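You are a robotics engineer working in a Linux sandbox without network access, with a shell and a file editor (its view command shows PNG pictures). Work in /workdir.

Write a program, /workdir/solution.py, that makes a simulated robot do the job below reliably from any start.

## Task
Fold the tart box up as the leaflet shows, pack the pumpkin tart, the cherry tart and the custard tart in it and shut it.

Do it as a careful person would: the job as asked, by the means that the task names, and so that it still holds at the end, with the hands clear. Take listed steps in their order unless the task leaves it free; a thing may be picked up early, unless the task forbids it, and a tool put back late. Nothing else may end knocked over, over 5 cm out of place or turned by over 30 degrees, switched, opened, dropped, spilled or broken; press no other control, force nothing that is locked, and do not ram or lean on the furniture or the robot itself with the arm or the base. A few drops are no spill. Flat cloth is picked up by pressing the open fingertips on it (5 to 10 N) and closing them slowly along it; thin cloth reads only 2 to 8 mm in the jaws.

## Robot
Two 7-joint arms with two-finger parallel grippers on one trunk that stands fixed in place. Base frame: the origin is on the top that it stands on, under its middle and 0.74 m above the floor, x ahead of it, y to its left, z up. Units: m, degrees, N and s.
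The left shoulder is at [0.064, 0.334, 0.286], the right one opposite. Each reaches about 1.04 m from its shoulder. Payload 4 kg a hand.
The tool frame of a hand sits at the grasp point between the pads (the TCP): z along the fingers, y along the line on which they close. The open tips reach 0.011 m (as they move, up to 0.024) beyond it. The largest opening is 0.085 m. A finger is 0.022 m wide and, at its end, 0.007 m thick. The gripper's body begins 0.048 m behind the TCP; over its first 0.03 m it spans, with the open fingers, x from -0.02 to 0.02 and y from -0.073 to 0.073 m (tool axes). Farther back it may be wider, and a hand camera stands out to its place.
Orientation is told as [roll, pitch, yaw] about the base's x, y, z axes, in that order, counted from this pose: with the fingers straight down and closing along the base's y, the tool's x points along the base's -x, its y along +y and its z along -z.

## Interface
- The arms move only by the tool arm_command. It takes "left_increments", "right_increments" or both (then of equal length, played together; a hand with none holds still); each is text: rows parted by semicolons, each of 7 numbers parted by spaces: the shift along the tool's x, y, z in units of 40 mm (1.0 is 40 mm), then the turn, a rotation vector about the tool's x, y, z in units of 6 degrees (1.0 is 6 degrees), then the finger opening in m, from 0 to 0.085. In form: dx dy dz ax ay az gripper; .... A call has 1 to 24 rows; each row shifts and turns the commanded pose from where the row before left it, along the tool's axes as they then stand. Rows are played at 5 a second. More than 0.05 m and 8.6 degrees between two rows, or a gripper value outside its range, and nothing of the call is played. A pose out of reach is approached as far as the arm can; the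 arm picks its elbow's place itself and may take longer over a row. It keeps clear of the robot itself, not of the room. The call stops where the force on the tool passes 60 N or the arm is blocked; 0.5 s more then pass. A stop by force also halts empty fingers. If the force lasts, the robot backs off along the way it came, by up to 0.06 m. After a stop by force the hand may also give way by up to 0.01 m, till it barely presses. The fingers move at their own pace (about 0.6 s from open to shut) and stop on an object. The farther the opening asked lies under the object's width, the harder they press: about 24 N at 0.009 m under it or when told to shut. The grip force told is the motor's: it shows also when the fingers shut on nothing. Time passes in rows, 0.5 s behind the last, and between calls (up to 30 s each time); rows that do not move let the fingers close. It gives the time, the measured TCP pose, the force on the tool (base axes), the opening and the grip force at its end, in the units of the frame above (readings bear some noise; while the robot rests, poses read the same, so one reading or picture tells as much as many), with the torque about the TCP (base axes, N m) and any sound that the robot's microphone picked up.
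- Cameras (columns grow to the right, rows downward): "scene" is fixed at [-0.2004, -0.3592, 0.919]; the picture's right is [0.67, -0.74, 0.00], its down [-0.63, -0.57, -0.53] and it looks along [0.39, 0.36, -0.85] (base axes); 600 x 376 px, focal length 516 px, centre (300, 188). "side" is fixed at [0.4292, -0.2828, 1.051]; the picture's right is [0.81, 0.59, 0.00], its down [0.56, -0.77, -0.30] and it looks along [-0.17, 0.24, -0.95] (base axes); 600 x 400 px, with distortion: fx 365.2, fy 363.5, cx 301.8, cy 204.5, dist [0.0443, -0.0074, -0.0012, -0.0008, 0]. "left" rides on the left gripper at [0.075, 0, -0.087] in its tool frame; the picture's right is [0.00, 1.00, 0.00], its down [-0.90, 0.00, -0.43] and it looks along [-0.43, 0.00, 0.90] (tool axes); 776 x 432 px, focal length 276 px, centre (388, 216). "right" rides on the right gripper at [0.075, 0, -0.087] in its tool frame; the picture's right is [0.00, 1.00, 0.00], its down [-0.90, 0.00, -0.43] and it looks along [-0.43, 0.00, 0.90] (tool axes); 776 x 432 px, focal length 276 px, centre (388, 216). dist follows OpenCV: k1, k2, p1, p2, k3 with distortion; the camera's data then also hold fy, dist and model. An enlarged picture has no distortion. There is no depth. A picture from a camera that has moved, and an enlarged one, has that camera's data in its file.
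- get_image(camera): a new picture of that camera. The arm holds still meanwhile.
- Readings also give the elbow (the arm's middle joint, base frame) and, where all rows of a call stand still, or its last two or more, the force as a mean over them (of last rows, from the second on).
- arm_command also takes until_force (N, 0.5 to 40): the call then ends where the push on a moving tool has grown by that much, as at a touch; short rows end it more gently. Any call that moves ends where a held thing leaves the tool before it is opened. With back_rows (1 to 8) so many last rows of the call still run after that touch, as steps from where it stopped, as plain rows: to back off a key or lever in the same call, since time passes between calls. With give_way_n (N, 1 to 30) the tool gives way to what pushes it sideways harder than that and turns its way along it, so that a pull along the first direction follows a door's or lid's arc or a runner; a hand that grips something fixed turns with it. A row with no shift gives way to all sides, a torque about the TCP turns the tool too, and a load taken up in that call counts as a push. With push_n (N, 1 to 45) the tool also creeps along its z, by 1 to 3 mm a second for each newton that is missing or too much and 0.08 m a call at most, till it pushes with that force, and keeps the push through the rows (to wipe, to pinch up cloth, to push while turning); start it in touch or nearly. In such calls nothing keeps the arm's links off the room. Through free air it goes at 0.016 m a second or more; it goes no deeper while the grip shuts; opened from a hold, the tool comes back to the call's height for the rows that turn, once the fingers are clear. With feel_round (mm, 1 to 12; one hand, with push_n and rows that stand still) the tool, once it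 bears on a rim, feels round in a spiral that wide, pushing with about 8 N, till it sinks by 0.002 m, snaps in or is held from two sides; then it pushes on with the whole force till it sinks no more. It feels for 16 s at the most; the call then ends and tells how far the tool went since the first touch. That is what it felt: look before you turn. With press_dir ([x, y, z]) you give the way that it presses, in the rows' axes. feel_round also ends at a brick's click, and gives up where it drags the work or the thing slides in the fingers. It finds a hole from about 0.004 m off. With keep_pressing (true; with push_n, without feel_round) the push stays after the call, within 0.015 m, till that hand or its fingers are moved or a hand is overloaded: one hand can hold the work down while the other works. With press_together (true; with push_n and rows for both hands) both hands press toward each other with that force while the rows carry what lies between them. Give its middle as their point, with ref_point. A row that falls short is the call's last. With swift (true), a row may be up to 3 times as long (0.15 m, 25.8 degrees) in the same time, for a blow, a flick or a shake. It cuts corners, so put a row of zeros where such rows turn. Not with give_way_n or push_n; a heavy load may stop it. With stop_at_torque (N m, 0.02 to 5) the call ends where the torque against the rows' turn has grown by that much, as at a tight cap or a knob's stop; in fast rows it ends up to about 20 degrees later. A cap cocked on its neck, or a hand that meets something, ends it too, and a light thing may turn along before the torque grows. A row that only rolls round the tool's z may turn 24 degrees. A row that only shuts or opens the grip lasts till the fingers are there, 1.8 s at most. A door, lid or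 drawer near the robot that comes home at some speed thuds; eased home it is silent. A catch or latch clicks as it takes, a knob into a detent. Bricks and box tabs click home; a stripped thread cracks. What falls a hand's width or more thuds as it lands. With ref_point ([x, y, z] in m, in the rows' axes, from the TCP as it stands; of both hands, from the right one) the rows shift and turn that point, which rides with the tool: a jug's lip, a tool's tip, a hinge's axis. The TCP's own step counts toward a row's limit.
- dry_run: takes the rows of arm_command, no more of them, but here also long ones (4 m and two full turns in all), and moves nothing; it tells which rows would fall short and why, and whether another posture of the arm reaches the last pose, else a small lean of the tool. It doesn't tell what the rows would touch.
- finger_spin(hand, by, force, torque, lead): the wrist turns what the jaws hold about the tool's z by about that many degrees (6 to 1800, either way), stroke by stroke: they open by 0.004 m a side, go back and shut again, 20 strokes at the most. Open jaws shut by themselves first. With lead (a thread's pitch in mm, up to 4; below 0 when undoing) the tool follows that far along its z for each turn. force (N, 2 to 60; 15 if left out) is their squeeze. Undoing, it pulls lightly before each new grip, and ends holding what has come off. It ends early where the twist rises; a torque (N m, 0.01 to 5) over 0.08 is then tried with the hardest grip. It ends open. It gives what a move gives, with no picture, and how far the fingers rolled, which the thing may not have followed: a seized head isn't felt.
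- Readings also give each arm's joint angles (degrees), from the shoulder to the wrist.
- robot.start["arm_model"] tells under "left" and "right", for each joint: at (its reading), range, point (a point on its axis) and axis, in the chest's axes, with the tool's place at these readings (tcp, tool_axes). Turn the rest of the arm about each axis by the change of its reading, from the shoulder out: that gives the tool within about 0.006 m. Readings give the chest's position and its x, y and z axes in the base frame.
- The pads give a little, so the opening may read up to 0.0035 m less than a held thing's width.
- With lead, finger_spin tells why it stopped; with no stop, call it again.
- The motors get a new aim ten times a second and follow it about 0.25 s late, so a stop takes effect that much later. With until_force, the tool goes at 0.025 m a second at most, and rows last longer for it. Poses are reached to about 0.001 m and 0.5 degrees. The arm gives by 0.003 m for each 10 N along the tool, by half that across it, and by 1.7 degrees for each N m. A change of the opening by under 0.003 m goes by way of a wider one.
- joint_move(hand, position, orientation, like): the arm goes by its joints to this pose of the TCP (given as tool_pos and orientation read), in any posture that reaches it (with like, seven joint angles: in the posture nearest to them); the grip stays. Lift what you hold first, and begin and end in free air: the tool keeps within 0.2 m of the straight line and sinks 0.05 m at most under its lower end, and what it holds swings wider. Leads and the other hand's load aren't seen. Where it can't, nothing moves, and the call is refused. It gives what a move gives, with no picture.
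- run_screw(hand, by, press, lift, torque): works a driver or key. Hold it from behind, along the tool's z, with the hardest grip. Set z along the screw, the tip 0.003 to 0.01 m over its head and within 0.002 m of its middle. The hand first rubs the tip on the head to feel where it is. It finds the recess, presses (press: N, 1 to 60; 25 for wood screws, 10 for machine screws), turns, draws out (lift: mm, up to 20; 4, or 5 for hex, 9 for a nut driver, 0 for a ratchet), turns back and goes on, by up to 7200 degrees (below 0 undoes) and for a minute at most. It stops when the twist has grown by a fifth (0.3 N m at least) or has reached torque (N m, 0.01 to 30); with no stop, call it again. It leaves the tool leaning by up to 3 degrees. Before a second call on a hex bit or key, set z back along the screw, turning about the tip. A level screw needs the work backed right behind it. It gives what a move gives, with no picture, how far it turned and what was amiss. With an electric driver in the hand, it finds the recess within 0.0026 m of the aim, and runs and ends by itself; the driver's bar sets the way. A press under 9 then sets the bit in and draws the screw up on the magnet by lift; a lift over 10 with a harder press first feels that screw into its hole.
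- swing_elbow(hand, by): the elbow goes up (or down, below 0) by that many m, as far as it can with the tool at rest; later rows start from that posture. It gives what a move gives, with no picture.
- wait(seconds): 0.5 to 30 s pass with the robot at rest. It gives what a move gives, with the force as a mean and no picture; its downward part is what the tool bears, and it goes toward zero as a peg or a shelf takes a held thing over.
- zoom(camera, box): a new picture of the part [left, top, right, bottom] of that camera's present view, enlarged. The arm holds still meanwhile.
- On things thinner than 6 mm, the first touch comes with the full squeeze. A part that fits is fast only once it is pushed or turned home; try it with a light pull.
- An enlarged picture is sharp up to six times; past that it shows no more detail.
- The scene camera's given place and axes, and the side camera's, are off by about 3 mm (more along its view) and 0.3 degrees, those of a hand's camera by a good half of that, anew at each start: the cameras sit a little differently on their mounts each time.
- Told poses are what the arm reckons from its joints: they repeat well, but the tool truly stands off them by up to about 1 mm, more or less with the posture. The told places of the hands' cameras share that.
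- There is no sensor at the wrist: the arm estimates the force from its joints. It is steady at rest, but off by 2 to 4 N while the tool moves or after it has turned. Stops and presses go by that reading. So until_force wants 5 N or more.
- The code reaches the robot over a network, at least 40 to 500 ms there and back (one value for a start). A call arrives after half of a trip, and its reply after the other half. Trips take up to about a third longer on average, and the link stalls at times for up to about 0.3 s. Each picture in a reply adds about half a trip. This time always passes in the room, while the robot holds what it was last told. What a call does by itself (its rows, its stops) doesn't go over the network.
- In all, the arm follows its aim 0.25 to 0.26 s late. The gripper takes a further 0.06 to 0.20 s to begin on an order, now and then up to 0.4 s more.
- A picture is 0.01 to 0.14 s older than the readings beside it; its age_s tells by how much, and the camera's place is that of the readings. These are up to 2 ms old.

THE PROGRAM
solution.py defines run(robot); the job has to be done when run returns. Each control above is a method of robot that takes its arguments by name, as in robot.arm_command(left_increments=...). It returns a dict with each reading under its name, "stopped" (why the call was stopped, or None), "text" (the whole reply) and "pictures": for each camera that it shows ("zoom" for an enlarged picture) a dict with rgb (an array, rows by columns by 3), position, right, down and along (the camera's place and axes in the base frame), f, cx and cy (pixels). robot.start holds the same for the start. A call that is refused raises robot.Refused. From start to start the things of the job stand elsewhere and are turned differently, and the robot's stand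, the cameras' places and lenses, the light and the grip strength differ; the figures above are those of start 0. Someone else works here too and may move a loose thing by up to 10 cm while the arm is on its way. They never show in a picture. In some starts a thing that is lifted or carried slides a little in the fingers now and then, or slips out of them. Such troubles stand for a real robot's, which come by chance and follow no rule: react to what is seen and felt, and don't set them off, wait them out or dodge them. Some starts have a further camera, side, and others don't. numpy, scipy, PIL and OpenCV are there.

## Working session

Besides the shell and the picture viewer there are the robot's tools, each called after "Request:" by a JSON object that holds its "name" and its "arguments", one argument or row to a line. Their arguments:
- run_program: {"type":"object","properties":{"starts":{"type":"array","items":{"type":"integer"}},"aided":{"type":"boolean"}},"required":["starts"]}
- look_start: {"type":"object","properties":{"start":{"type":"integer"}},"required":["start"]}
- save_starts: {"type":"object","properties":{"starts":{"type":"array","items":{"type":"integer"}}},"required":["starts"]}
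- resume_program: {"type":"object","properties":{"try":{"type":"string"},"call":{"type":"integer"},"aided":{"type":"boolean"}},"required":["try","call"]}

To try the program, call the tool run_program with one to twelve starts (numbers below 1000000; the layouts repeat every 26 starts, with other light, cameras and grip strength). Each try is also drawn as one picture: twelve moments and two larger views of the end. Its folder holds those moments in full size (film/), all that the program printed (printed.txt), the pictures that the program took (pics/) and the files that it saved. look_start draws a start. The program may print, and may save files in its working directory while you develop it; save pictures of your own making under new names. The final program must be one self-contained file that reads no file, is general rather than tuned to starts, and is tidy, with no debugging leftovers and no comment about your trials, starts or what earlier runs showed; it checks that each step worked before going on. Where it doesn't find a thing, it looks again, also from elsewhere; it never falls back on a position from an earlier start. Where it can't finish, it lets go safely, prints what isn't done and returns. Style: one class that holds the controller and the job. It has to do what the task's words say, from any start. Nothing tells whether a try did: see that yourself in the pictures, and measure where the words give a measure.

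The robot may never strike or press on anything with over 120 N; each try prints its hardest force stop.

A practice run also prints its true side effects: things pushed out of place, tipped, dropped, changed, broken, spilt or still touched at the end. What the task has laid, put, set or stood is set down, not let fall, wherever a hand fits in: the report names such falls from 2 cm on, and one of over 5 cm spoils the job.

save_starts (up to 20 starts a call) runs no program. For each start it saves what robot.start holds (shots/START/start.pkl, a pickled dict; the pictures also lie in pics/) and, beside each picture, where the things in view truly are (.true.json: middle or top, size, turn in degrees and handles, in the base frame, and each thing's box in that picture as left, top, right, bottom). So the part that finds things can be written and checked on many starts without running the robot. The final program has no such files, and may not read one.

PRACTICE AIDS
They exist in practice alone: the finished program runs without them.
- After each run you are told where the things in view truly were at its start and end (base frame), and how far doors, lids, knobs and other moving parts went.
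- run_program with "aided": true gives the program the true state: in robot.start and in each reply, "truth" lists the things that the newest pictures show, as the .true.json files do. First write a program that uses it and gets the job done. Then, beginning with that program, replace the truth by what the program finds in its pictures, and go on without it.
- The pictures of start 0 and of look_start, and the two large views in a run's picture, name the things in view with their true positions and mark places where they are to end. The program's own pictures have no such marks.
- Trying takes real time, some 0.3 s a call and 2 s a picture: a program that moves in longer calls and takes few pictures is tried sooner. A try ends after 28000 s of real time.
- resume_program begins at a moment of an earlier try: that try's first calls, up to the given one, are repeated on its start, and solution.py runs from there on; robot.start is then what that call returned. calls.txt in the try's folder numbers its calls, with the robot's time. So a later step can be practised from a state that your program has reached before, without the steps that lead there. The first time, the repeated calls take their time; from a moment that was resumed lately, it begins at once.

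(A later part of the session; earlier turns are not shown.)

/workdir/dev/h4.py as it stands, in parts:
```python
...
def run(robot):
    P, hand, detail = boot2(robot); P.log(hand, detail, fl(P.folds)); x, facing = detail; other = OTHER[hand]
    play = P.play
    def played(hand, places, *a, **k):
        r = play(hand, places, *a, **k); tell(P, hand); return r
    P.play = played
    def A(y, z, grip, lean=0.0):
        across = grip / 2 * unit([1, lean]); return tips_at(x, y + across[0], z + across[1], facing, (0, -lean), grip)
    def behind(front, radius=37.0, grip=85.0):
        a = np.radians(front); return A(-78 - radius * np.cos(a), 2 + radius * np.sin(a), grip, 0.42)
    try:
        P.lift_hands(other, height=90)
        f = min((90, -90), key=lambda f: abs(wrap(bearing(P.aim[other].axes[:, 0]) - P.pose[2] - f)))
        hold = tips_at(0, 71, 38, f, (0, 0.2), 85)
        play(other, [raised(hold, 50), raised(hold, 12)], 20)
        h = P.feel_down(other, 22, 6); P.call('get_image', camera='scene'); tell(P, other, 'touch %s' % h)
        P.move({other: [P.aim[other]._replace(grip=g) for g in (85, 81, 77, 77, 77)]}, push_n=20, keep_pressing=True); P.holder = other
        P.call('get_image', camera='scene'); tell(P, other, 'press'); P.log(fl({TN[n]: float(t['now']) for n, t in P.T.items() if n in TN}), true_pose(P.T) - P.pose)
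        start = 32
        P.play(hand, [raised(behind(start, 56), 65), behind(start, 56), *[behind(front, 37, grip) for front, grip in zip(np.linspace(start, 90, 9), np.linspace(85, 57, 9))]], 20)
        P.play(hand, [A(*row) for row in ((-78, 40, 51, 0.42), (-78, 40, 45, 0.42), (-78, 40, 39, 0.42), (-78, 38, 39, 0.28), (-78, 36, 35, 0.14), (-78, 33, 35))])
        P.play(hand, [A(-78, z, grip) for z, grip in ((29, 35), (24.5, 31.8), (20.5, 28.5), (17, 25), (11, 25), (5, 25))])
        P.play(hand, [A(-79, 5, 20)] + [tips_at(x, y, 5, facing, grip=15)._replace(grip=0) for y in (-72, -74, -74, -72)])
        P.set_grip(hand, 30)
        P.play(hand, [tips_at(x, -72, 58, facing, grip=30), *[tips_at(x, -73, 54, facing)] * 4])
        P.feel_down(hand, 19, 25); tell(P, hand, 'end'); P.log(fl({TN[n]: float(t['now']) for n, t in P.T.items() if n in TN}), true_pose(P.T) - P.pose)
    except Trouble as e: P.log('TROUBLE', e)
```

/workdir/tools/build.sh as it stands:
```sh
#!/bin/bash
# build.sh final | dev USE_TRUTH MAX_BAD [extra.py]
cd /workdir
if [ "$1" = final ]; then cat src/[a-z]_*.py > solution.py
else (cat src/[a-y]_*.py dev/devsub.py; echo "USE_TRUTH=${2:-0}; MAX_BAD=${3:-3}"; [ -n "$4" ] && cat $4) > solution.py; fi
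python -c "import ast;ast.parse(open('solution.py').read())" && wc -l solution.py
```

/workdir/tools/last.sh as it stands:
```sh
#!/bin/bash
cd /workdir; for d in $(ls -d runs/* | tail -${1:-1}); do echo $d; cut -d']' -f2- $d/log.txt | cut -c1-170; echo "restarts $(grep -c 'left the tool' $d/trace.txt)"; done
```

```bash
cd /workdir; sed -i "s/P.lift_hands(other, height=90)/P.move({other: [raised(P.aim[other], 85)]})/" dev/h4.py; tools/build.sh dev 0 3 dev/h4.py; cat src/f_job.py
```

```text
1950 solution.py
    # ================================================================ moving the box

    def shift_box(self, hand, hold, route):
        """Drags the flat blank, or carries the box by a wall, along a route of poses; tells whether it got there."""
        route = np.column_stack([route[:, :2], np.unwrap(route[:, 2], period=360)])
        route[1:-1] = (route[:-2] + 2 * route[1:-1] + route[2:]) / 4
        places = [in_base(hold, pose) for pose in route]
        self.travel_alone(hand, [raised(places[0], 65), *places, raised(places[-1], 65)])
        self.glance()
        for _ in range(3):
            if not hold.grip:
                route[:, 2] = self.pose[2]
            gaps = [self.distance(self.pose, pose) for pose in route]
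            if gaps[-1] < 7 or min(gaps) > 25:
                break
            ahead = [in_base(hold, pose) for pose in route[min(np.argmin(gaps) + 1, len(route) - 1):]]
            self.travel_alone(hand, [in_base(raised(hold, 55), self.pose), *ahead, raised(ahead[-1], 65)])
            if hold.grip:
                self.play(hand, [hold], 15)
                if self.set_grip(hand, 0) > 13:
                    raise Trouble('the fingers did not shut on the wall')
                self.carry(hand, [place._replace(grip=0) for place in ahead], 18)
                self.set_grip(hand, hold.grip)
            else:
                self.hold_down(hand, hold, 16)
                lag = 6 * unit((route[-1] - self.pose) * (1, 1, 0))
                self.move({hand: ahead + [ahead[-1]._replace(point=ahead[-1].point + lag)]}, 13, push_n=16)
            self.pose = route[-1]
            self.look()
        return self.distance(self.pose, route[-1]) < 16

    def carry(self, hand, places, step):
        """Moves a hand that holds something, and gives up if that leaves the fingers."""
        self.loaded = True
        self.move({hand: places}, step)
        self.loaded = False

    def make_room(self, steps):
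        """Brings the box to where the first of the steps can be done: gives the hand, the way and its help."""
        step = steps[0]
        if self.tries(step) > 1:
            self.plan.clear()
        for _ in range(5):
            if step.name not in self.plan or self.distance(self.pose, self.plan[step.name][0]) > 25:
                cost, self.plan = self.plan_moves(steps)
                if cost >= 1e6:
                    break
            if all(self.shift_box(*move) for move in self.plan.pop(step.name)[1]):
                (slack,), ((hand, way, keys),) = self.best_ways(step, self.folds, self.pose[None])
                if slack > LEAST_SLACK:
                    self.plan[step.name] = self.pose, []
                    self.tried.append((step.name, hand, way))
                    return HANDS[hand], step.ways[way], (step.ways[way].helps or [None])[keys]
        raise Trouble('the box did not come to a place with room')

    # ================================================================ the steps

    def fold_steps(self, s):
        """The steps that fold the box up to its open lid, beginning with the side wall on side `s`."""
        return [self.side_step(s), self.side_step(-s),
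                self.ear_step(s, 1), self.ear_step(-s, 1), self.ear_step(-s, -1), self.ear_step(s, -1),
                self.front_step(), self.wing_step(s), self.wing_step(-s), self.flap_step(),
                self.back_step(), self.lid_step()]

    @staticmethod
    def holders(spots, away, facings=(0, 60, -60), leans=(0, 0.3), angles=(0, 55, -55)):
        """The key places, hover and touch, of each way to hold the card down; `away` is the bearing from the work."""
        slopes = [lean * heading(away + angle)[:2] for lean in leans for angle in (angles if lean else (0,))]
        places = [tips_at(*spot, CARD, away + facing, slope)
                  for slope, spot, facing in itertools.product(slopes, spots, facings)]
        return [[raised(place, 70), place] for place in places]

    @staticmethod
    def pusher(x, y, outward, spin=0):
        """Places of a fingertip whose flat face pushes toward a crease, by its distance from it and its height."""
        return lambda u, z: tips_at(*((x, y) + (u + 11) * heading(outward)[:2]), z, outward + spin)

    def raise_edge(self, hand, at, name, width):
        """Lifts a flat panel by pressing on its edge, and brings the fingertip under it."""
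        if self.folds[name] < 10:
            self.play(hand, [at(width + 6, 30), at(width + 6, 6)], 20)
            table = self.feel_table(hand)
            inward, edge = at(0, 0).point - at(1, 0).point, fingertips(at(width, table))
            # The card gives way a little, till the holding hand bears the push.
            for presses in ((2, 8, 12), *[(EDGE_PRESS + 1,)] * 3):
                before = self.pose
                self.play(hand, [at(width - press, table) for press in presses])
                slipped = (in_box(fingertips(self.measured(hand)), self.pose) - edge) @ inward
                if slipped > 8:
                    break
                self.pose = self.pose + slipped * inward @ yawed(-self.pose[2])
                if in_box(self.pose * (1, 1, 0), before) @ inward < 2.5:
                    break
            arc = [at(width * np.cos(a) - EDGE_PRESS * np.cos(1.5 * a), table + width * np.sin(a))
                   for a in np.radians([0, 7, 14, 21, 28, 35, 42])]
            self.play(hand, [*arc, at(0.8 * width, 0.6 * width)])
        self.play(hand, [at(width + 7, 0.5 * width), at(width + 7, 1.5), at(width, 1.5)], 20)

    def feel_table(self, hand):
        height = self.feel_down(hand, 12, 6)
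        if height is not None and height > 2.2:
            raise Trouble('the fingertip did not land on the table')
        return 0.3 if height is None else height + 0.1

    def side_step(self, s):
        def fold(hand, at):
            self.raise_edge(hand, at, name, 41.2)
            self.play(hand, [at(*p) for p in ((38, 2), (30, 8), (20, 16), (8, 22), (-5, 23), (-15, 21), (-23, 19))], 7)
            self.pause(15)
            self.play(hand, [at(-15, 25), at(20, 25), at(35, 35)], 15)

        name, outward, ways = ('side', s), 90 - 90 * s, []
        for spin, y in itertools.product((0, 180), (0, -50, 50)):
            at = self.pusher(84 * s, y, outward, spin)
            helps = self.holders([(-56 * s, y)], outward + 180, angles=(0, 50, -50, 95, -95))
            ways.append(Way([at(47, 70), at(47, 0), at(-23, 19)], helps, at))
        return Step(f'the {SIDE_NAMES[s]} side wall', {name: 82.0}, {name: 74}, ways, 45, fold)

    def ear_step(self, s, end):
        def at(facing, angle, gap=0.0, z=14.0):
            normal, along = heading(angle) * (s, end, 0), heading(angle + 90) * (s, end, 0)
            half = 11 * abs(normal @ heading(facing)) + 12 * abs(normal @ heading(facing + 90))
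            hinge = np.array([s * (84 + 17 / np.tan(np.radians(max(self.folds['side', s], 76)))), end * 73.3, z])
            return tips_at(*(hinge + 30 * along + (half + CARD / 2 + gap) * normal), facing)

        def nudge(facing):
            # Folding its ears leaves the wall leaning out, and the ears' tips in the front wall's way.
            half = 11 * abs(heading(facing)[0]) + 10 * abs(heading(facing)[1])
            spots = (102, -96), (102, -60), (83.5, -60), (83.5, -60), (100, -60)
            return [at(facing, 75, 4, 30)] + [tips_at(s * (x + half), y, 30, facing) for x, y in spots]

        def fold(hand, facing):
            again = self.folds[name] > 60
            peak = (158 if end < 0 else 166) + 4 * again
            self.play(hand, [at(facing, -10, 10, 70), at(facing, -10, 10),
                             *[at(facing, angle) for angle in np.linspace(0, peak, 10)]], 20)
            self.pause(3 + 3 * again)
            self.play(hand, [at(facing, angle) for angle in (140, 115, 90, 75)] + (nudge(facing) if end < 0 else []))

        name, outward = ('front ear' if end < 0 else 'back ear', s), bearing(np.array([s, end]))
        helps = self.holders([(-48 * s, -42 * end)], outward + 180)
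        ways = [Way([at(facing, -10, 10, 70), at(facing, -10, 10), at(facing, 75), at(facing, 165)], helps, facing)
                for facing in outward + np.array([45, -45, 0, 90, -90])]
        return Step(f'the {SIDE_NAMES[s]} {name[0]}', {name: 90.0}, {name: 82 if end < 0 else 86}, ways, 20, fold)

    def front_step(self):
        def on_inner(front, rim):
            a, b = np.radians([front, front + rim + 6])
            return 76.5 + 41.3 * np.cos(a) + 32 * np.cos(b), 0.5 + 41.3 * np.sin(a) + 32 * np.sin(b)

        def astride(x, facing, y, z, grip, lean=0.0):
            """The fingers on both sides of the walls, by the place of the outer fingertip."""
            across = grip / 2 * unit([1, lean])
            return tips_at(x, y + across[0], z + across[1], facing, (0, -lean), grip)

        def behind(x, facing, front, radius=37.0, grip=85.0):
            a = np.radians(front)
            return astride(x, facing, -78 - radius * np.cos(a), 2 + radius * np.sin(a), grip, 0.42)

        def roll_flat(hand, x, facing):
            at = self.pusher(x, 0, -90)
            self.play(hand, [at(171, 30), at(171, 6)], 20)
            if self.folds['rim'] + self.folds['inner'] < 15:
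                table = self.feel_table(hand)
                self.play(hand, [at(164, table), at(157, table), at(157, table + 5), at(156, table + 12), at(154, 20),
                                 at(151, 28), at(147, 36), at(139, 38), at(131, 38)], 9)
                self.play(hand, [at(150, 44), at(171, 40), at(171, 6)], 30)
            self.play(hand, [at(*p) for p in ((160, 7), (152, 15), (144, 23), (134, 30), (122, 34))], 12)
            # The inner wall is kept high till the front wall stands, lest it drag the ears along.
            self.play(hand, [at(*on_inner(*p)) for p in ((12, 74), (22, 72), (32, 70), (42, 68), (52, 66), (62, 64),
                                                         (74, 64), (77, 74), (78, 84), (79, 92))])
            self.play(hand, [astride(x, facing, -42 - grip, 47, grip) for grip in (0, 8, 16, 24, 32, 40, 47)])
            # The inner fingertip keeps its spot on the sinking wall; it would buckle if it slid toward the edge.
            self.play(hand, [astride(x, facing, *row) for row in (
                (-89, 41, 47), (-85, 37, 43), (-81.5, 33, 39), (-78.5, 29, 35), (-78, 24.5, 31.8), (-78, 20.5, 28.5),
                (-78, 17, 25), (-78, 11, 25), (-78, 5, 25))])

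        def roll_curled(hand, x, facing):
            # The outer finger pushes the front wall upright, and the lean keeps the inner one above the inner wall.
            self.play(hand, [behind(x, facing, start, 56), *[behind(x, facing, front, 37, grip) for front, grip in zip(
                np.linspace(start, 90, 9), np.linspace(85, 57, 9))]], 20)
            self.play(hand, [astride(x, facing, -78, 40, grip, 0.42) for grip in (50, 44, 38, 32, 26, 20)])
            # Pressed close to its crease, the inner wall takes the rim down over the ears.
            self.play(hand, [astride(x, facing, -78, z, 20, lean) for z, lean in ((39, 0.28), (38, 0.14), (36, 0))])
            self.play(hand, [astride(x, facing, -78, 5, 20)], 6)

        def fold(hand, detail):
            x, facing = detail
            (roll_curled if curled else roll_flat)(hand, x, facing)
            self.play(hand, [astride(x, facing, -79, 5, 20)]
                      + [tips_at(x, y, 5, facing, grip=15)._replace(grip=0) for y in (-72, -74, -74, -72)])
            if self.measured(hand).grip > 12:
                raise Trouble('the inner wall did not go down')
            self.set_grip(hand, 30)
            self.play(hand, [tips_at(x, -72, 58, facing, grip=30), *[tips_at(x, -73, 54, facing)] * 4])
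            if self.measured(hand).grip > 1.5:
                raise Trouble('the front wall sprang open')
            self.feel_down(hand, 19, 25)

        curled = self.folds['rim'] + self.folds['inner'] > 75
        start, ways = np.clip(self.folds['front'] - 15, 8, 35), []
        for s, facing in itertools.product((1, -1), (0, 180)):
            x, at = -10 * s, self.pusher(-10 * s, 0, -90)
            keys = [at(171, 70), at(171, 0), at(49, 46)]
            if curled:
                keys = [raised(behind(x, facing, start, 56), 65), behind(x, facing, start, 56),
                        behind(x, facing, 90, 37, 57)]
            ways.append(Way(keys + [astride(x, facing, -78, 36, 40), astride(x, facing, -78, 10, 12)],
                            self.holders([(25 * s, 50)], 90, leans=(0.2, 0.35)), (x, facing)))
        return Step('the front wall', {'front': 89.0, 'rim': 82.0, 'inner': 97.0}, {'front': 83, 'inner': 80}, ways,
                    45, fold)

    def wing_step(self, s):
        def fold(hand, at):
            self.raise_edge(hand, at, name, 32.7)
            self.play(hand, [at(*p) for p in ((26, 2), (22, 5.5), (18, 9.5), (14, 13), (4, 17), (-5, 18))], 12)
            self.play(hand, [at(-8, 20), at(25, 22), at(30, 35)])

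        name, outward, ways = ('wing', s), 90 - 90 * s, []
        for spin, y in itertools.product((0, 180), (205, 228, 190)):
            at, helps = self.pusher(79.6 * s, y, outward, spin), self.holders([(-53 * s, y)], outward + 180)
            ways.append(Way([at(39, 70), at(39, 0), at(-8, 18)], helps, at))
        return Step(f'the {SIDE_NAMES[s]} wing', {name: 50.0}, {name: 36}, ways, 45, fold)

    def flap_step(self):
        def fold(hand, at):
            self.raise_edge(hand, at, 'flap', 32.7)
            self.play(hand, [at(*p) for p in ((26, 2), (22, 5.5), (18, 9.5), (14, 13), (4, 17), (-6, 18), (-13, 17),
                                              (-19, 14), (-27, 12), (-31, 8), (-31, 6))], 12)
            self.pause(8)
            self.play(hand, [at(-21, 20), at(25, 22)])

        ways = []
        for x in (0, -45, 45):
            at, helps = self.pusher(x, 260.3, 90), self.holders([(x, 140)], -90, leans=(0.2, 0.35))
            ways.append(Way([at(39, 70), at(39, 0), at(-31, 9)], helps, at))
        return Step('the flap', {'flap': 103.0}, {'flap': 96}, ways, 45, fold)

    def back_step(self):
        def pinch(facing, back, lid, grip=0.0, off=0.0):
            tilt = np.radians(back + lid + 8)
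            y, z = lid_point(back, lid, 142.9) + (9 + off) * np.array([-np.sin(tilt), np.cos(tilt)])
            return tips_at(0, y, z, facing, (0, -np.tan(tilt)))._replace(grip=grip)

        def under(angle, drop):
            return at(76.5 + 181 * np.cos(np.radians(angle)), 1.5 + 181 * np.sin(np.radians(angle)) - drop)

        def fold(hand, facing):
            # Pulling the lid up by its flap, kept straight, breaks the back wall's crease and not the lid's.
            back, lid = self.folds['back'], self.folds['lid']
            if back < 15:
                self.play(hand, [pinch(facing, back, lid, 30, 50), pinch(facing, back, lid, 30)], 20)
                self.set_grip(hand, 0)
                self.play(hand, [pinch(facing, *p) for p in [(back + 2, lid + 2), (max(back, 8), 4), (15, 4), (22, 4),
                                                             (29, 4), *[(35, 4)] * 6, (24, 3), (14, 0)]])
                self.set_grip(hand, 30)
                self.play(hand, [pinch(facing, 14, 0, 30, 45)])
            self.play(hand, [at(272, 100), at(272, 40)])
            self.play(hand, [at(272, 8), at(260, 8), *[under(angle, 24) for angle in (10, 13, 17, 22, 30, 40)]], 20)
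            self.play(hand, [*[under(angle, 26) for angle in (50, 60, 70, 80)], at(*top)], 30)
            self.pause(3)
            self.play(hand, [under(70, 26), under(50, 26), at(240, 120), at(240, 170)])

        at, top = self.pusher(0, 0, 90), lid_point(76, 22, 144.4) - np.array([0, 28])
        helps = self.holders([(0, -18), (0, -35)], -90, (0, 90, -90), (0.3, 0.45))
        ways = [Way([pinch(facing, 0, 0, 30, 60), pinch(facing, 0, 0, 30), pinch(facing, 35, 4), at(272, 100),
                     at(272, 8), at(*top)], helps, facing) for facing in (0, 180)]
        return Step('the back wall', {'back': 38.0, 'lid': 8.0}, {'back': 22}, ways, 30, fold)

    def lid_step(self):
        def behind(back, lid, gap=0.0):
            y, z = lid_point(back, lid, 120)
            return at(y + gap, z)

        def fold(hand, stop):
            back, lid = self.folds['back'], self.folds['lid']
            self.play(OTHER[hand], [raised(stop, 60), stop, stop._replace(point=stop.point + (0, 10, 0))], 20)
            self.play(hand, [behind(back, lid, 45), *[behind(*p) for p in (
                (back, lid), (58, 18), (68, 22), (78, 28), (88, 35), (90, 43), (90, 50))]], 30)
            self.pause(12)
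            self.play(hand, [*[behind(*p) for p in ((85, 38), (70, 28), (52, 18))], at(175, 150), at(185, 215)])
            self.play(OTHER[hand], [stop._replace(point=stop.point - (0, 5, 0))])

        at, stop = self.pusher(0, 0, 90), tips_at(0, -100, 15, -90, (0, -0.3))
        way = Way([at(250, 170), behind(38, 8, 45), behind(78, 28), behind(90, 50)], [[raised(stop, 60), stop]], stop)
        return Step('the lid', {'back': 47.0, 'lid': 25.0}, {'back': 39, 'lid': 17}, [way], 0, fold)

    def grasps(self, hand, tart, lean):
        """The base-frame places in which a hand can take a tart, each with its slack."""
        places = [tips_at(*tart[:2], tart[2] - TART_TOP + 8, facing, lean * heading(facing)[:2], 72)
                  for facing in range(0, 360, 20)]
        low = stacked(places)
        return places, np.min([self.joint_slack(hand, low)[0], self.hand_slack(hand, raised(low, 50)),
                               self.alone_slack(hand, low)], 0)

    def tart_step(self, name, x, y, facing):
        def pack(hand, detail):
            self.take_tart(hand, name, *detail)
            self.set_tart(hand, name, detail[1])

        ways = []
        for lean in (0, 0.2, -0.2, 0.4, -0.4):
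            hands = {hand: min(self.grasps(hand, self.tarts[name], lean)[1].max(), AMPLE_SLACK - 25 * abs(lean))
                     for hand in HANDS}
            slots = [tips_at(x, y, CARD + 3, way, lean * heading(way)[:2], 53) for way in (facing, facing + 180)]
            ways += [Way([raised(slot, 48), raised(slot, 3)], (), (lean, slot), hands) for slot in slots]
        return Step(f'the {name} tart', {}, {}, ways, 0, pack, name)

    def take_tart(self, hand, name, lean, slot):
        for _ in range(4):
            places, slack = self.grasps(hand, self.tarts[name], lean)
            slack = np.minimum(slack, self.off_card(stacked(places), card_above(self.folds, 12)) + 6)
            if slack.max() < 2 * LEAST_SLACK:
                raise Trouble('the tart cannot be taken this way')
            spins = [abs(wrap(bearing(place.axes[:, 0]) - bearing(slot.axes[:, 0]) - self.pose[2])) for place in places]
            grasp = places[np.argmax(np.minimum(slack, 20) - np.array(spins) / 30 + 3 * np.minimum(slack, 0))]
            self.travel_alone(hand, [raised(grasp, 70), grasp, in_base(slot, self.pose)])
            shift = self.look_for_tart([self.snap(hand)], name)
            if np.linalg.norm(shift) < 12:
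                break
            self.chart_room()
        else:
            raise Trouble('the tart was not where it had been seen')
        grasp = grasp._replace(point=grasp.point + shift)
        self.move({hand: [raised(grasp, 40), raised(grasp, 14)]}, 15)
        height = self.feel_down(hand, 36, 7)
        if height is None or height > self.tarts[name][2] - 5:
            raise Trouble('the fingers did not come down beside the tart')
        self.move({hand: [raised(self.aim[hand], 3 + tip_length(53) - tip_length(72))]})
        if not 50 < self.set_grip(hand, TART_GRIP) < 57:
            raise Trouble('the fingers did not shut on the tart')

    def look_for_tart(self, views, name):
        """Finds a tart again, from farther off if need be; gives its shift."""
        before = self.tarts[name]
        found = self.find_tarts(views, [name], before, 140)
        if not found:
            found = self.find_tarts(self.survey(), [name]) or self.find_tarts([self.view_of(before)], [name])
            if not found:
                raise Trouble(f'the {name} tart was not found')
            self.tarts.update(found)
            return np.full(3, np.inf)
        self.tarts.update(found)
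        return self.tarts[name] - before

    def set_tart(self, hand, name, slot):
        slot = slot._replace(grip=TART_GRIP)
        start = raised(self.aim[hand], 52 - fingertips(self.aim[hand])[2])
        path = self.leg(hand, start, in_base(raised(slot, 46), self.pose), self.aim[OTHER[hand]])[1]
        if path is None:
            raise Trouble('the tart has no clear path')
        try:
            self.carry(hand, path, 30)
            self.glance()
        except Trouble:
            if self.has_tart(hand):
                self.move({hand: [start]}, 30)
            raise
        self.play(hand, [raised(slot, 44), raised(slot, 14)], 15)
        self.feel_down(hand, 14, 6)
        self.set_grip(hand, 62)
        self.tarts[name] = placed(fingertips(slot) * (1, 1, 0) + UP * (CARD + TART_TOP), self.pose)

    def tuck_step(self):
        def at(s, facing, x, back, lid, inward=27.0, roll=0.2, up=0.0):
            y, z = lid_point(back, lid, 130, inward)
            return tips_at(s * (x + 11), y - 12 * roll, z - 12 + up, facing, (0.06 * s, roll))

        def tuck(hand, facings):
            def both(rows, step):
                self.move({side: [in_base(at(s, facings[s], *row), self.pose) for row in rows]
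                           for side, s in ((hand, 1), (OTHER[hand], -1))}, step)

            back, lid = self.folds['back'], self.folds['lid']
            both([(118, back, lid, 23, 0.2, 50), (118, back, lid, 23), (104, back, lid, 23),
                  *[(x, back, lid, inward) for x, inward in ((98, 24), (92, 25), (86, 26), (81, 27), (76, 27))]], 40)
            both([(76, b, l, 27, roll) for b, l, roll in (
                (back + 3, lid + 10, 0.05), (back + 12, lid + 17, -0.1), (back + 24, lid + 21, -0.2), (86, 50, -0.2),
                (90, 57, -0.2), (90, 64, -0.2), (90, 66, -0.1), (90, 70, 0))], 20)
            both([(84, 90, 70, 27, 0), (104, 90, 70, 27, 0), (104, 90, 70, 27, 0, 70)], 40)
            # The box slides toward the lid as its back wall comes upright.
            self.pose = self.pose + 13 * heading(self.pose[2] + 90)

        tucked = {'back': 90.0, 'lid': 66.0, ('wing', 1): 88.0, ('wing', -1): 88.0}
        rows = [(118, 47, 25, 23, 0.2, 50), (118, 47, 25, 23), (76, 47, 25), (76, 71, 46, 27, -0.2),
                (76, 90, 64, 27, -0.2), (104, 90, 70, 27, 0)]
        ways = [Way([at(1, one, *row) for row in rows], [[at(-1, two, *row) for row in rows]], {1: one, -1: two})
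                for one, two in ((0, 180), (0, 0), (180, 180))]
        return Step('the wings', tucked, {'lid': 55, ('wing', 1): 76, ('wing', -1): 76}, ways, 0, tuck)

    def shut_step(self):
        def shut(hand, place):
            self.play(hand, [raised(place, 61)])
            if (self.feel_down(hand, 61, 15) or 0) > 52:
                raise Trouble('the lid did not go down')
            self.pause(5)
            self.lift_hands(hand, height=130)
            self.pause(3)

        places = [tips_at(0, -35, 39, facing) for facing in range(0, 360, 45)]
        ways = [Way([raised(place, 95), place], (), place) for place in places]
        return Step('the lid shut', {'lid': 91.0}, {'lid': 83}, ways, 0, shut)

    # ================================================================ the job

    def attempt(self, steps):
        """One attempt at the first of the steps; tells whether it worked."""
        step = steps[0]
        hand, way, keys = self.make_room(steps)
        if keys:
            self.travel({hand: in_base(way.keys[0], self.pose), OTHER[hand]: in_base(keys[0], self.pose)})
            self.glance()
        if step.force:
            self.hold_down(OTHER[hand], keys[-1], step.force)
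            self.glance()
        elif not keys and not step.tart:
            self.travel_alone(hand, [in_base(key, self.pose) for key in way.keys])
            self.glance()
        step.method(hand, way.detail)
        self.folds.update(step.folds)
        return self.achieved(step)

    def achieved(self, step):
        """Looks whether things are as a step should leave them."""
        views = self.look(step.folds)
        if not step.tart:
            return all(self.folds[name] >= angle for name, angle in step.least.items())
        if self.boxed(step.tart):
            self.look_for_tart(views, step.tart)
        place = in_box(self.tarts[step.tart], self.pose)[:2]
        # A tart that lies askew in the box is set right if it can be taken again, and else left there.
        astray = min(np.linalg.norm(place - slot[:2]) for slot in TART_SLOTS) > 12
        if not self.boxed(step.tart) or astray and self.tries(step) < 3:
            return False
        self.packed.append(place)
        del self.tarts[step.tart]
        return True

    def tries(self, step):
        return sum(name == step.name for name, *_ in self.tried)

    def let_go(self):
        """Sets down a tart that is still held, opens the fingers and lifts the hands clear, the holding one last."""
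        self.loaded = False
        for hand in sorted(HANDS, key=lambda hand: hand == self.holder):
            opening = self.measured(hand).grip
            with contextlib.suppress(Trouble, self.robot.Refused):
                if self.has_tart(hand):
                    self.feel_down(hand, fingertips(self.aim[hand])[2], 6)
            with contextlib.suppress(Trouble, self.robot.Refused):
                if opening > 1.5 and fingertips(self.aim[hand])[2] < 150:
                    self.set_grip(hand, min(opening + 16, 85))
            with contextlib.suppress(Trouble, self.robot.Refused):
                self.lift_hands(hand, height=95)

    def has_tart(self, hand):
        return self.aim[hand].grip == TART_GRIP and self.measured(hand).grip > TART_GRIP + 2

    def remaining(self, side, done):
        """The steps that are still to do, as things now lie."""
        slots = sorted(TART_SLOTS, key=lambda slot: -min([50] + [np.linalg.norm(at - slot[:2]) for at in self.packed]))
        tarts = [self.tart_step(name, *slot) for name, slot in zip([one for one in TARTS if one in self.tarts], slots)]
        steps = self.fold_steps(side) + tarts + [self.tuck_step(), self.shut_step()]
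        return [step for step in steps if step.name not in done]

    def run(self):
        done, setbacks, troubled = [], 0, False
        try:
            self.take_stock()
            side = min((1, -1), key=lambda s: self.plan_moves(self.fold_steps(s)[:2])[0])
        except (Trouble, ValueError, self.robot.Refused) as trouble:
            print(f'Nothing is done: {trouble}')
            return
        while (steps := self.remaining(side, done)) and setbacks < 8:
            try:
                setbacks += 1
                if troubled and self.achieved(steps[0]) or self.attempt(steps):
                    done, setbacks = done + [steps[0].name], 0
                troubled = False
            except (Trouble, ValueError, self.robot.Refused) as trouble:
                print(f'{steps[0].name}: {trouble}')
                troubled = True
                self.let_go()
        if steps:
            self.let_go()
            print('Not done:', ', '.join(step.name for step in steps))
```

Request:
{"name": "resume_program", "arguments": {
  "try": "071_start164",
  "call": 242,
  "aided": true
}}

```text
start 164: the program ran to its end; ended at 415 s after 5 calls; force stops 0; side effects: none; picture: runs/080_start164/film.png
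truly, at the start (base frame, m): tart box middle [0.186, -0.139, 0.002], turned 154.0 degrees; pumpkin tart middle [0.188, 0.093, 0.019], turned -3.0 degrees; tart box inside top [0.185, -0.14, 0.003], turned 154.0 degrees; cherry tart middle [0.193, 0.179, 0.019], turned -3.0 degrees; custard tart middle [0.197, 0.265, 0.019], turned -3.0 degrees; tart box left front ear middle [0.323, -0.095, 0.002], turned to -0.0 degrees (shut 90.0, open 0.0); tart box inner wall middle [0.248, -0.009, 0.002], turned to 0.0 degrees (shut 90.0, open 0.0); tart box wall top middle [0.238, -0.03, 0.002], turned to -0.0 degrees (shut 90.0, open 0.0); tart box front wall middle [0.228, -0.051, 0.002], turned to -0.0 degrees (shut 90.0, open 0.0); tart box leaflet middle [0.552, -0.243, 0.133], turned -80.0 degrees; tart board middle [0.193, 0.179, 0.005], turned -3.0 degrees; tart box left side middle [0.28, -0.184, 0.002], turned to 0.0 degrees (shut 90.0, open 0.0); tart box right front ear middle [0.134, -0.004, 0.002], turned to -0.0 degrees (shut 90.0, open 0.0); tart box left back ear middle [0.238, -0.271, 0.002], turned to 0.0 degrees (shut 90.0, open 0.0); tart box right side middle [0.091, -0.093, 0.002], turned to 0.0 degrees (shut 90.0, open 0.0); tart box back wall middle [0.143, -0.227, 0.002], turned to -0.0 degrees (shut 90.0, open 0.0)
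truly, at the end (base frame, m): tart box middle [0.273, -0.156, 0.002], turned 174.0 degrees; pumpkin tart middle [0.188, 0.093, 0.019], turned -3.0 degrees; tart box inside top [0.273, -0.158, 0.003], turned 174.0 degrees; cherry tart middle [0.193, 0.179, 0.019], turned -3.0 degrees; custard tart middle [0.197, 0.265, 0.019], turned -3.0 degrees; tart box right back ear middle [0.202, -0.222, 0.025], turned to 91.9 degrees (shut 90.0, open 0.0); tart box back wall middle [0.263, -0.253, 0.002], turned to 0.1 degrees (shut 90.0, open 0.0); tart box left back ear middle [0.329, -0.234, 0.025], turned to 93.2 degrees (shut 90.0, open 0.0); tart box wall top middle [0.283, -0.052, 0.035], turned to 44.5 degrees (shut 90.0, open 0.0); tart box inner wall middle [0.281, -0.07, 0.048], turned to 59.1 degrees (shut 90.0, open 0.0); tart box front wall middle [0.282, -0.066, 0.017], turned to 47.2 degrees (shut 90.0, open 0.0); tart box right side middle [0.186, -0.147, 0.022], turned to 81.4 degrees (shut 90.0, open 0.0); tart box left side middle [0.359, -0.164, 0.022], turned to 81.9 degrees (shut 90.0, open 0.0); tart box left front ear middle [0.341, -0.088, 0.025], turned to 87.6 degrees (shut 90.0, open 0.0); tart box right front ear middle [0.219, -0.075, 0.026], turned to 86.8 degrees (shut 90.0, open 0.0); tart box lid middle [0.254, -0.344, 0.002], turned to -0.1 degrees (shut 90.0, open 0.0)
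truly, parts that move: tart box left front ear turns from 90 (shut) to 0 (open) degrees: -0 at the start, -0 to 87.6 on the way, 87.6 at the end; tart box inner wall turns from 90 (shut) to 0 (open) degrees: 0 at the start, 0 to 59.2 on the way, 59.1 at the end; tart box wall top turns from 90 (shut) to 0 (open) degrees: -0 at the start, -0 to 44.5 on the way, 44.5 at the end; tart box front wall turns from 90 (shut) to 0 (open) degrees: -0 at the start, -0 to 47.2 on the way, 47.2 at the end; tart box left side turns from 90 (shut) to 0 (open) degrees: 0 at the start, 0 to 81.9 on the way, 81.9 at the end; tart box right front ear turns from 90 (shut) to 0 (open) degrees: -0 at the start, -0 to 86.8 on the way, 86.8 at the end; tart box left back ear turns from 90 (shut) to 0 (open) degrees: 0 at the start, 0 to 93.2 on the way, 93.2 at the end; tart box right side turns from 90 (shut) to 0 (open) degrees: 0 at the start, 0 to 81.4 on the way, 81.4 at the end
```

```bash
cd /workdir; tools/last.sh 1; tail -5 runs/080_start164/printed.txt; cat runs/080_start164/calls.txt | tail -6 | cut -c1-250
```

```text
runs/080_start164
 left (np.float64(-10.0), 180) s+=81 s-=82 fe+=87 fe-=88 be+=92 be-=93 front=47 rim=44 inner=59
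 TROUBLE a place was out of reach
restarts 0
242 409.6 s get_image
243 409.7 s get_image
244 409.9 s get_image
245 410.0 s get_image
246 411.2 s arm_command
247 414.7 s arm_command
```

```bash
cd /workdir; tail -c 1800 runs/080_start164/trace.txt; cat src/b_ctl.py; sed -n 1,100p src/a_head.py
```

```text
## left (np.float64(-10.0), 180) s+=81 s-=82 fe+=87 fe-=88 be+=92 be-=93 front=47 rim=44 inner=59
4 t411 <module><_run_code r [28.5 44.9 73.1] F[ 0.6 -0.3 -2.5] g0.0 el44 q24 
5 t415 <module><_run_code r [ 4.1 66.2 74.3] F[ 1.3  1.  -0.6] g85.0 el101 q-45 right hand out of reach, approached as far as the arm can: row 8 (row 8: joint 4 at its end (1 is at the shoulder); short by 0.001 m and 3.0 degrees)
## TROUBLE a place was out of reach
class TartBoxPacker:
    """The controller and the job."""

    def __init__(self, robot):
        self.robot = robot
        self.state = dict(robot.start)
        chest = np.array(self.state['chest position'])
        self.shoulder = {hand: (chest + np.array(robot.start['arm_model'][hand]['point'][0]) * (1, 1, 0)) * 1000
                         for hand in HANDS}
        self.aim = {hand: self.measured(hand) for hand in HANDS}
        self.loaded, self.holder, self.balked = False, None, None
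        self.mount_error = np.zeros(12)
        self.mount_information = np.diag(np.tile([2.0, 2.0, 4.0, 0.2, 0.2, 0.2], 2) ** -2.0)
        self.card_tint = {hand: np.array([0.01, 0.17]) for hand in HANDS}
        self.pose = self.board = self.free = self.table = self.room = None
        self.folds = dict.fromkeys(CREASES, 0.0)
        self.tarts, self.plan, self.rests, self.elbow_room = {}, {}, {}, {}
        self.lean_room = dict.fromkeys(HANDS, np.inf)
        self.packed, self.tried = [], []

    # ================================================================ moving

    def call(self, name, **arguments):
        reply = getattr(self.robot, name)(**arguments)
        before = self.holder and fingertips(self.measured(self.holder))
        self.state.update(reply)
        if self.holder:
            # The card creeps along with the finger that holds it down.
            self.pose = self.pose + (fingertips(self.measured(self.holder)) - before) * (1, 1, 0)
        return reply

    def reading(self, hand, name):
        return np.array(self.state[f'{hand}_{name}'], float)

    def measured(self, hand):
        axes = Rotation.from_euler('xyz', self.reading(hand, 'orientation'), degrees=True).as_matrix() @ FINGERS_DOWN
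        return Place(self.reading(hand, 'tool_pos') * 1000, axes,
                     float(np.clip(self.reading(hand, 'grip_width') * 1000, 0, 85)))

    def resync(self, *hands):
        """Takes the measured pose for the commanded one, as it is in free air and after a stop."""
        for hand in hands:
            self.aim[hand] = self.measured(hand)._replace(grip=self.aim[hand].grip)

    def cut_into_rows(self, paths, step):
        """The places after each row, for paths of equal length that are played together."""
        rows, last = {hand: [] for hand in paths}, dict(self.aim)
        for goals in zip(*paths.values()):
            goals = dict(zip(paths, goals))
            shift = {hand: goals[hand].point - last[hand].point for hand in paths}
            spin = {hand: Rotation.from_matrix(last[hand].axes.T @ goals[hand].axes).as_rotvec() for hand in paths}
            count = 1 + int(max(max(np.linalg.norm(shift[hand]) / step, np.degrees(np.linalg.norm(spin[hand])) / 8.5)
                                for hand in paths))
            for hand, share in itertools.product(paths, np.arange(1, count + 1) / count):
                rows[hand].append(Place(last[hand].point + share * shift[hand],
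                                        last[hand].axes @ Rotation.from_rotvec(share * spin[hand]).as_matrix(),
                                        goals[hand].grip))
            last = goals
        return rows

    def increments(self, hand, places):
        text = []
        for before, after in zip([self.aim[hand]] + places, places):
            numbers = [*(after.point - before.point) @ before.axes / 40,
                       *Rotation.from_matrix(before.axes.T @ after.axes).as_rotvec(degrees=True) / 6, after.grip / 1000]
            text.append(' '.join(f'{number:.5f}' for number in numbers))
        return ';'.join(text)

    def move(self, paths, step=40.0, **options):
        """Plays a base-frame path for each given hand; tells whether a touch ended it."""
        rows, restarts = self.cut_into_rows(paths, step), 0
        if self.holder in paths:
            self.holder = None
        while any(rows.values()):
            count = min(self.rows_at_a_time(hand, rows[hand][:24]) for hand in rows)
            reply = self.call('arm_command', **options,
                              **{f'{hand}_increments': self.increments(hand, rows[hand][:count]) for hand in rows})
            stop, short = reply['stopped'] or '', re.search(r'(?:(left|right) hand )?out of reach', reply['text'])
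            last_row = re.search(r'stopped in row (\d+)', reply['text'])
            played = int(last_row.group(1)) if last_row else count
            self.aim.update({hand: rows[hand][:played][-1] for hand in rows})
            if stop or short or 'push_n' in options:
                self.resync(*rows)
            if 'as much as was asked' in stop:
                return True
            stalled = 'blocked' in stop and 'outside' not in stop and all(
                np.linalg.norm(self.reading(hand, 'force')) < 8 for hand in rows)
            if (stalled or 'left the tool' in stop and not self.loaded) and restarts < 8:
                rows = self.cut_into_rows({hand: rows[hand][played - 1:] for hand in rows}, step)
                restarts += 1
            elif stop or short:
                self.balked = short and short.group(1)
                raise Trouble(stop or 'a place was out of reach')
            else:
                rows = {hand: rows[hand][count:] for hand in rows}
                for hand in () if self.holder or options else rows:
                    self.straighten(hand)
        return False

    def rows_at_a_time(self, hand, places):
        """How many of these rows can be played before the arm's posture has to be looked after."""
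        path = stacked([self.aim[hand]] + places)
        turns = np.array([self.joint_slack(hand, path)[1], 1.3 * bearing(path.point - self.shoulder[hand])])
        turned = np.maximum.accumulate(np.abs(wrap(turns[:, 1:] - turns[:, :1])).max(0))
        return max(1, (turned < (180 if self.holder else 70)).sum())

    def straighten(self, hand):
        """Swings a sagging elbow up again, and unwinds the first and third joints where they have come into line."""
        if np.linalg.norm(self.reading(hand, 'elbow') * 1000 - self.arm_line(hand, self.aim[hand])[1]) > 60:
            self.call('swing_elbow', hand=hand, by=0.3)
        _, lean, wound = np.abs(self.reading(hand, 'joint angles')[:3])
        if wound > 35 and lean < 14 or wound > 90 and fingertips(self.aim[hand])[2] > 180:
            with contextlib.suppress(self.robot.Refused):
                self.jump(hand, self.aim[hand])

    def play(self, hand, places, step=40.0, **options):
        """Plays one hand's path, given in the box frame."""
        return self.move({hand: [in_base(place, self.pose) for place in places]}, step, **options)

    def pause(self, seconds):
        self.call('wait', seconds=seconds)

    def set_grip(self, hand, grip):
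        """Opens or shuts the fingers in place, and gives their opening."""
        self.move({hand: [self.aim[hand]._replace(grip=grip)] * 3})
        return self.measured(hand).grip

    def feel_down(self, hand, depth, force):
        """Lowers a hand till it touches; gives the height of its fingertips, or None without a touch."""
        if self.move({hand: [raised(self.aim[hand], -depth)]}, until_force=force):
            return fingertips(self.measured(hand))[2]
        return None

    def hold_down(self, hand, place, force):
        """Presses the shut fingers on the card at a box-frame place, and leaves them pressing."""
        self.play(hand, [raised(place, 8)], 20)
        height = self.feel_down(hand, 18, 9)
        if height is None or abs(height - CARD) > 4:
            raise Trouble('the holding finger did not land on the card')
        self.move({hand: [self.aim[hand]] * 3}, push_n=force, keep_pressing=True)
        self.holder = hand

    def lift_hands(self, *hands, height=FREE_HEIGHT):
        """Lifts the fingertips straight up into free air, and on toward a height as far as there is room."""
        def lifted(place, level):
            return raised(place, max(level - fingertips(place)[2], 0))

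        def slack(hand, place):
            return min(self.hand_slack(hand, place), self.robot_apart(hand, place, goals[OTHER[hand]]))

        goals = {hand: lifted(self.aim[hand], FREE_HEIGHT * (hand in hands)) for hand in HANDS}
        least = {hand: min(slack(hand, goals[hand]) - 5, 0) for hand in hands}
        for level, hand in itertools.product(np.arange(height, FREE_HEIGHT, -10)[::-1], hands):
            if slack(hand, lifted(goals[hand], level)) > least[hand]:
                goals[hand] = lifted(goals[hand], level)
        self.move({hand: [goals[hand]] for hand in hands if goals[hand].point[2] > self.aim[hand].point[2] + 1}, 35)
        self.resync(*hands)

    def jump(self, hand, place):
        """Goes to a base-frame place by the joints, into the posture with the elbow up."""
        side = 1 if hand == 'left' else -1
        swing = bearing(place.point - self.shoulder[hand])
        like = [-side * swing, 0, 0, 95, 0, 80, -side * wrap(bearing(place.axes[:, 0]) - swing)]
        reply = self.call('joint_move', hand=hand, position=(place.point / 1000).tolist(), like=list(map(float, like)),
                          orientation=Rotation.from_matrix(place.axes @ FINGERS_DOWN).as_euler('xyz', True).tolist())
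        self.resync(hand)
        if reply['stopped']:
            raise Trouble(reply['stopped'])

"""Folds the tart box, packs the pumpkin, cherry and custard tarts in it and shuts it.

Lengths are in mm and angles in degrees; metres appear only in the robot's own calls.
The box frame lies under the middle of the box's floor: X points to a side wall, Y to
the lid, Z up. A box pose is (x, y, yaw) in the robot's base frame.
"""
import contextlib
import functools
import itertools
import re
from collections import namedtuple

import cv2
import numpy as np
from scipy import ndimage, sparse, spatial
from scipy.sparse import csgraph
from scipy.spatial.transform import Rotation

HANDS = ('left', 'right')
OTHER = {'left': 'right', 'right': 'left'}
UP = np.array([0.0, 0.0, 1.0])

# ---------------------------------------------------------------- the robot
FINGERS_DOWN = np.diag([-1.0, 1.0, -1.0])
UPPER_ARM, FOREARM, WRIST = 421.0, 314.0, 309.0
LINK_GIRTHS = 125, 105, 105
TABLE_HEIGHT, FREE_HEIGHT = 740.0, 75.0
LEAST_SLACK, AMPLE_SLACK = -5.0, 25.0
MAST = ((0, 0, 0), (0, 0, 60), 44), ((35, 0, 80), (-60, 0, 150), 40), ((-25, 0, 120), (-110, 0, 800), 32)
MAST_AT_ELBOW = np.array([-72.0, 0.0, 500.0])

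# ---------------------------------------------------------------- the things
CARD = 3.0
TART_RADIUS, TART_TOP = 26.5, 17.0
BOARD_HEIGHT, BOARD_OUTLINE = 10.0, [(-130, -65), (130, -65), (130, 65), (-130, 65)]
BOARD_POINTS = np.array(list(itertools.product(range(-125, 126, 10), range(-60, 61, 10), [BOARD_HEIGHT])))
# Each tart's filling: the range of its hue in Lab, and the least depth of its colour.
FILLINGS = {'pumpkin': (44, 64, 0.55), 'cherry': (15, 44, 0.4), 'custard': (74, 110, 0.42)}
TARTS = tuple(FILLINGS)
TART_GRIP = 48.0
# How far the hand is sent past a card's edge to grip it by friction; the arm gives about 2 N for each mm.
EDGE_PRESS = 10.5
# Where the tarts go in the box frame, and the way that the hand faces there.
TART_SLOTS = (42, 21, 0), (-42, 21, 0), (0, -26, -90)
SIDE_NAMES = {1: 'right', -1: 'left'}


def mirrored(name, parent, corners):
    """A panel on the +X side and its twin on the -X side."""
    return {(name, s): (parent if isinstance(parent, str) else (parent[0], s), [(s * x, y) for x, y in corners])
            for s in (1, -1)}


# Each panel: its parent and its outline in the flat blank, beginning with its crease.
PANELS = {
    'floor': (None, [(-84, -76.5), (84, -76.5), (84, 76.5), (-84, 76.5)]),
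    **mirrored('side', 'floor', [(84, 73.4), (84, -73.4), (125.2, -73.4), (125.2, 73.4)]),
    **mirrored('front ear', ('side',), [(123.3, -73.4), (87.2, -73.4), (87.2, -126.5), (113.3, -126.5),
                                        (123.3, -106.5)]),
    **mirrored('back ear', ('side',), [(123.3, 73.4), (87.2, 73.4), (87.2, 121.5), (113.3, 121.5), (123.3, 101.5)]),
    'front': ('floor', [(-85.5, -76.5), (85.5, -76.5), (85.5, -117.8), (-85.5, -117.8)]),
    'rim': ('front', [(-81.5, -117.8), (81.5, -117.8), (81.5, -124.5), (-81.5, -124.5)]),
    'inner': ('rim', [(-81.5, -124.5), (81.5, -124.5), (78.5, -164), (-78.5, -164)]),
    'back': ('floor', [(-84, 76.5), (84, 76.5), (84, 117.4), (-84, 117.4)]),
    'lid': ('back', [(-79.6, 117.4), (79.6, 117.4), (79.6, 260.3), (-79.6, 260.3)]),
    **mirrored('wing', 'lid', [(79.6, 255), (79.6, 124), (88, 125.7), (100, 138), (112.3, 159), (112.3, 241.5)]),
    'flap': ('lid', [(-74.8, 260.3), (74.8, 260.3), (62.7, 293.4), (-62.7, 293.4)]),
}
CREASES = [name for name in PANELS if name != 'floor']
SLOTS = [[(s * 28, -72), (s * 65, -72), (s * 65, -67.5), (s * 28, -67.5)] for s in (1, -1)]
TABS = (28, 65)
# The folds that the inner wall holds once its tabs are in their slots.
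LOCKED_FOLDS = {'front': 89.0, 'rim': 82.5, 'inner': 96.5,
                **{(name, s): 89.0 for name in ('side', 'front ear') for s in (1, -1)}}

# The map of the table top: its corner in the base frame, its cell and its shape.
MAP_CORNER, MAP_CELL, MAP_SHAPE = np.array([-240.0, -780.0]), 3.0, (340, 520)
MAP_POINTS = np.dstack([*(MAP_CORNER[:, None, None] + MAP_CELL * np.indices(MAP_SHAPE)), np.zeros(MAP_SHAPE)])

# A hand's place: the TCP, the tool's axes as columns, and the finger opening.
Place = namedtuple('Place', 'point axes grip')
# A picture: colours, where the robot hides nothing, and the camera's data.
View = namedtuple('View', 'hand colour clear origin axes focal centre')
# Edge samples as one view shows them: their index, base-frame point, pixel, outward image normal,
# pixels per mm, the width in pixels of the card's cut face beyond them, and how plainly that kind of edge shows.
Edges = namedtuple('Edges', 'index point pixel across scale band worth')
# The box as fitted to views: how much their edges speak for it, the share of its edges that they show, the
# uncertainty of its pose in mm, its pose and its folds.
Fit = namedtuple('Fit', 'score agreement doubt pose folds')
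# One way to do a step: the working hand's key places in the box frame (the first is its hover), the choices of key
# places for the other hand, what the step's method needs to know, and the most slack that each hand has this way.
Way = namedtuple('Way', 'keys helps detail hands', defaults=(dict.fromkeys(HANDS, AMPLE_SLACK),))
# A step of the job: the folds that it should leave, the least that will do, its ways, the force that holds the card
# down, its method, and the tart that it fetches.
Step = namedtuple('Step', 'name folds least ways force method tart', defaults=(None,))


class Trouble(Exception):
    """A step did not come off."""
```

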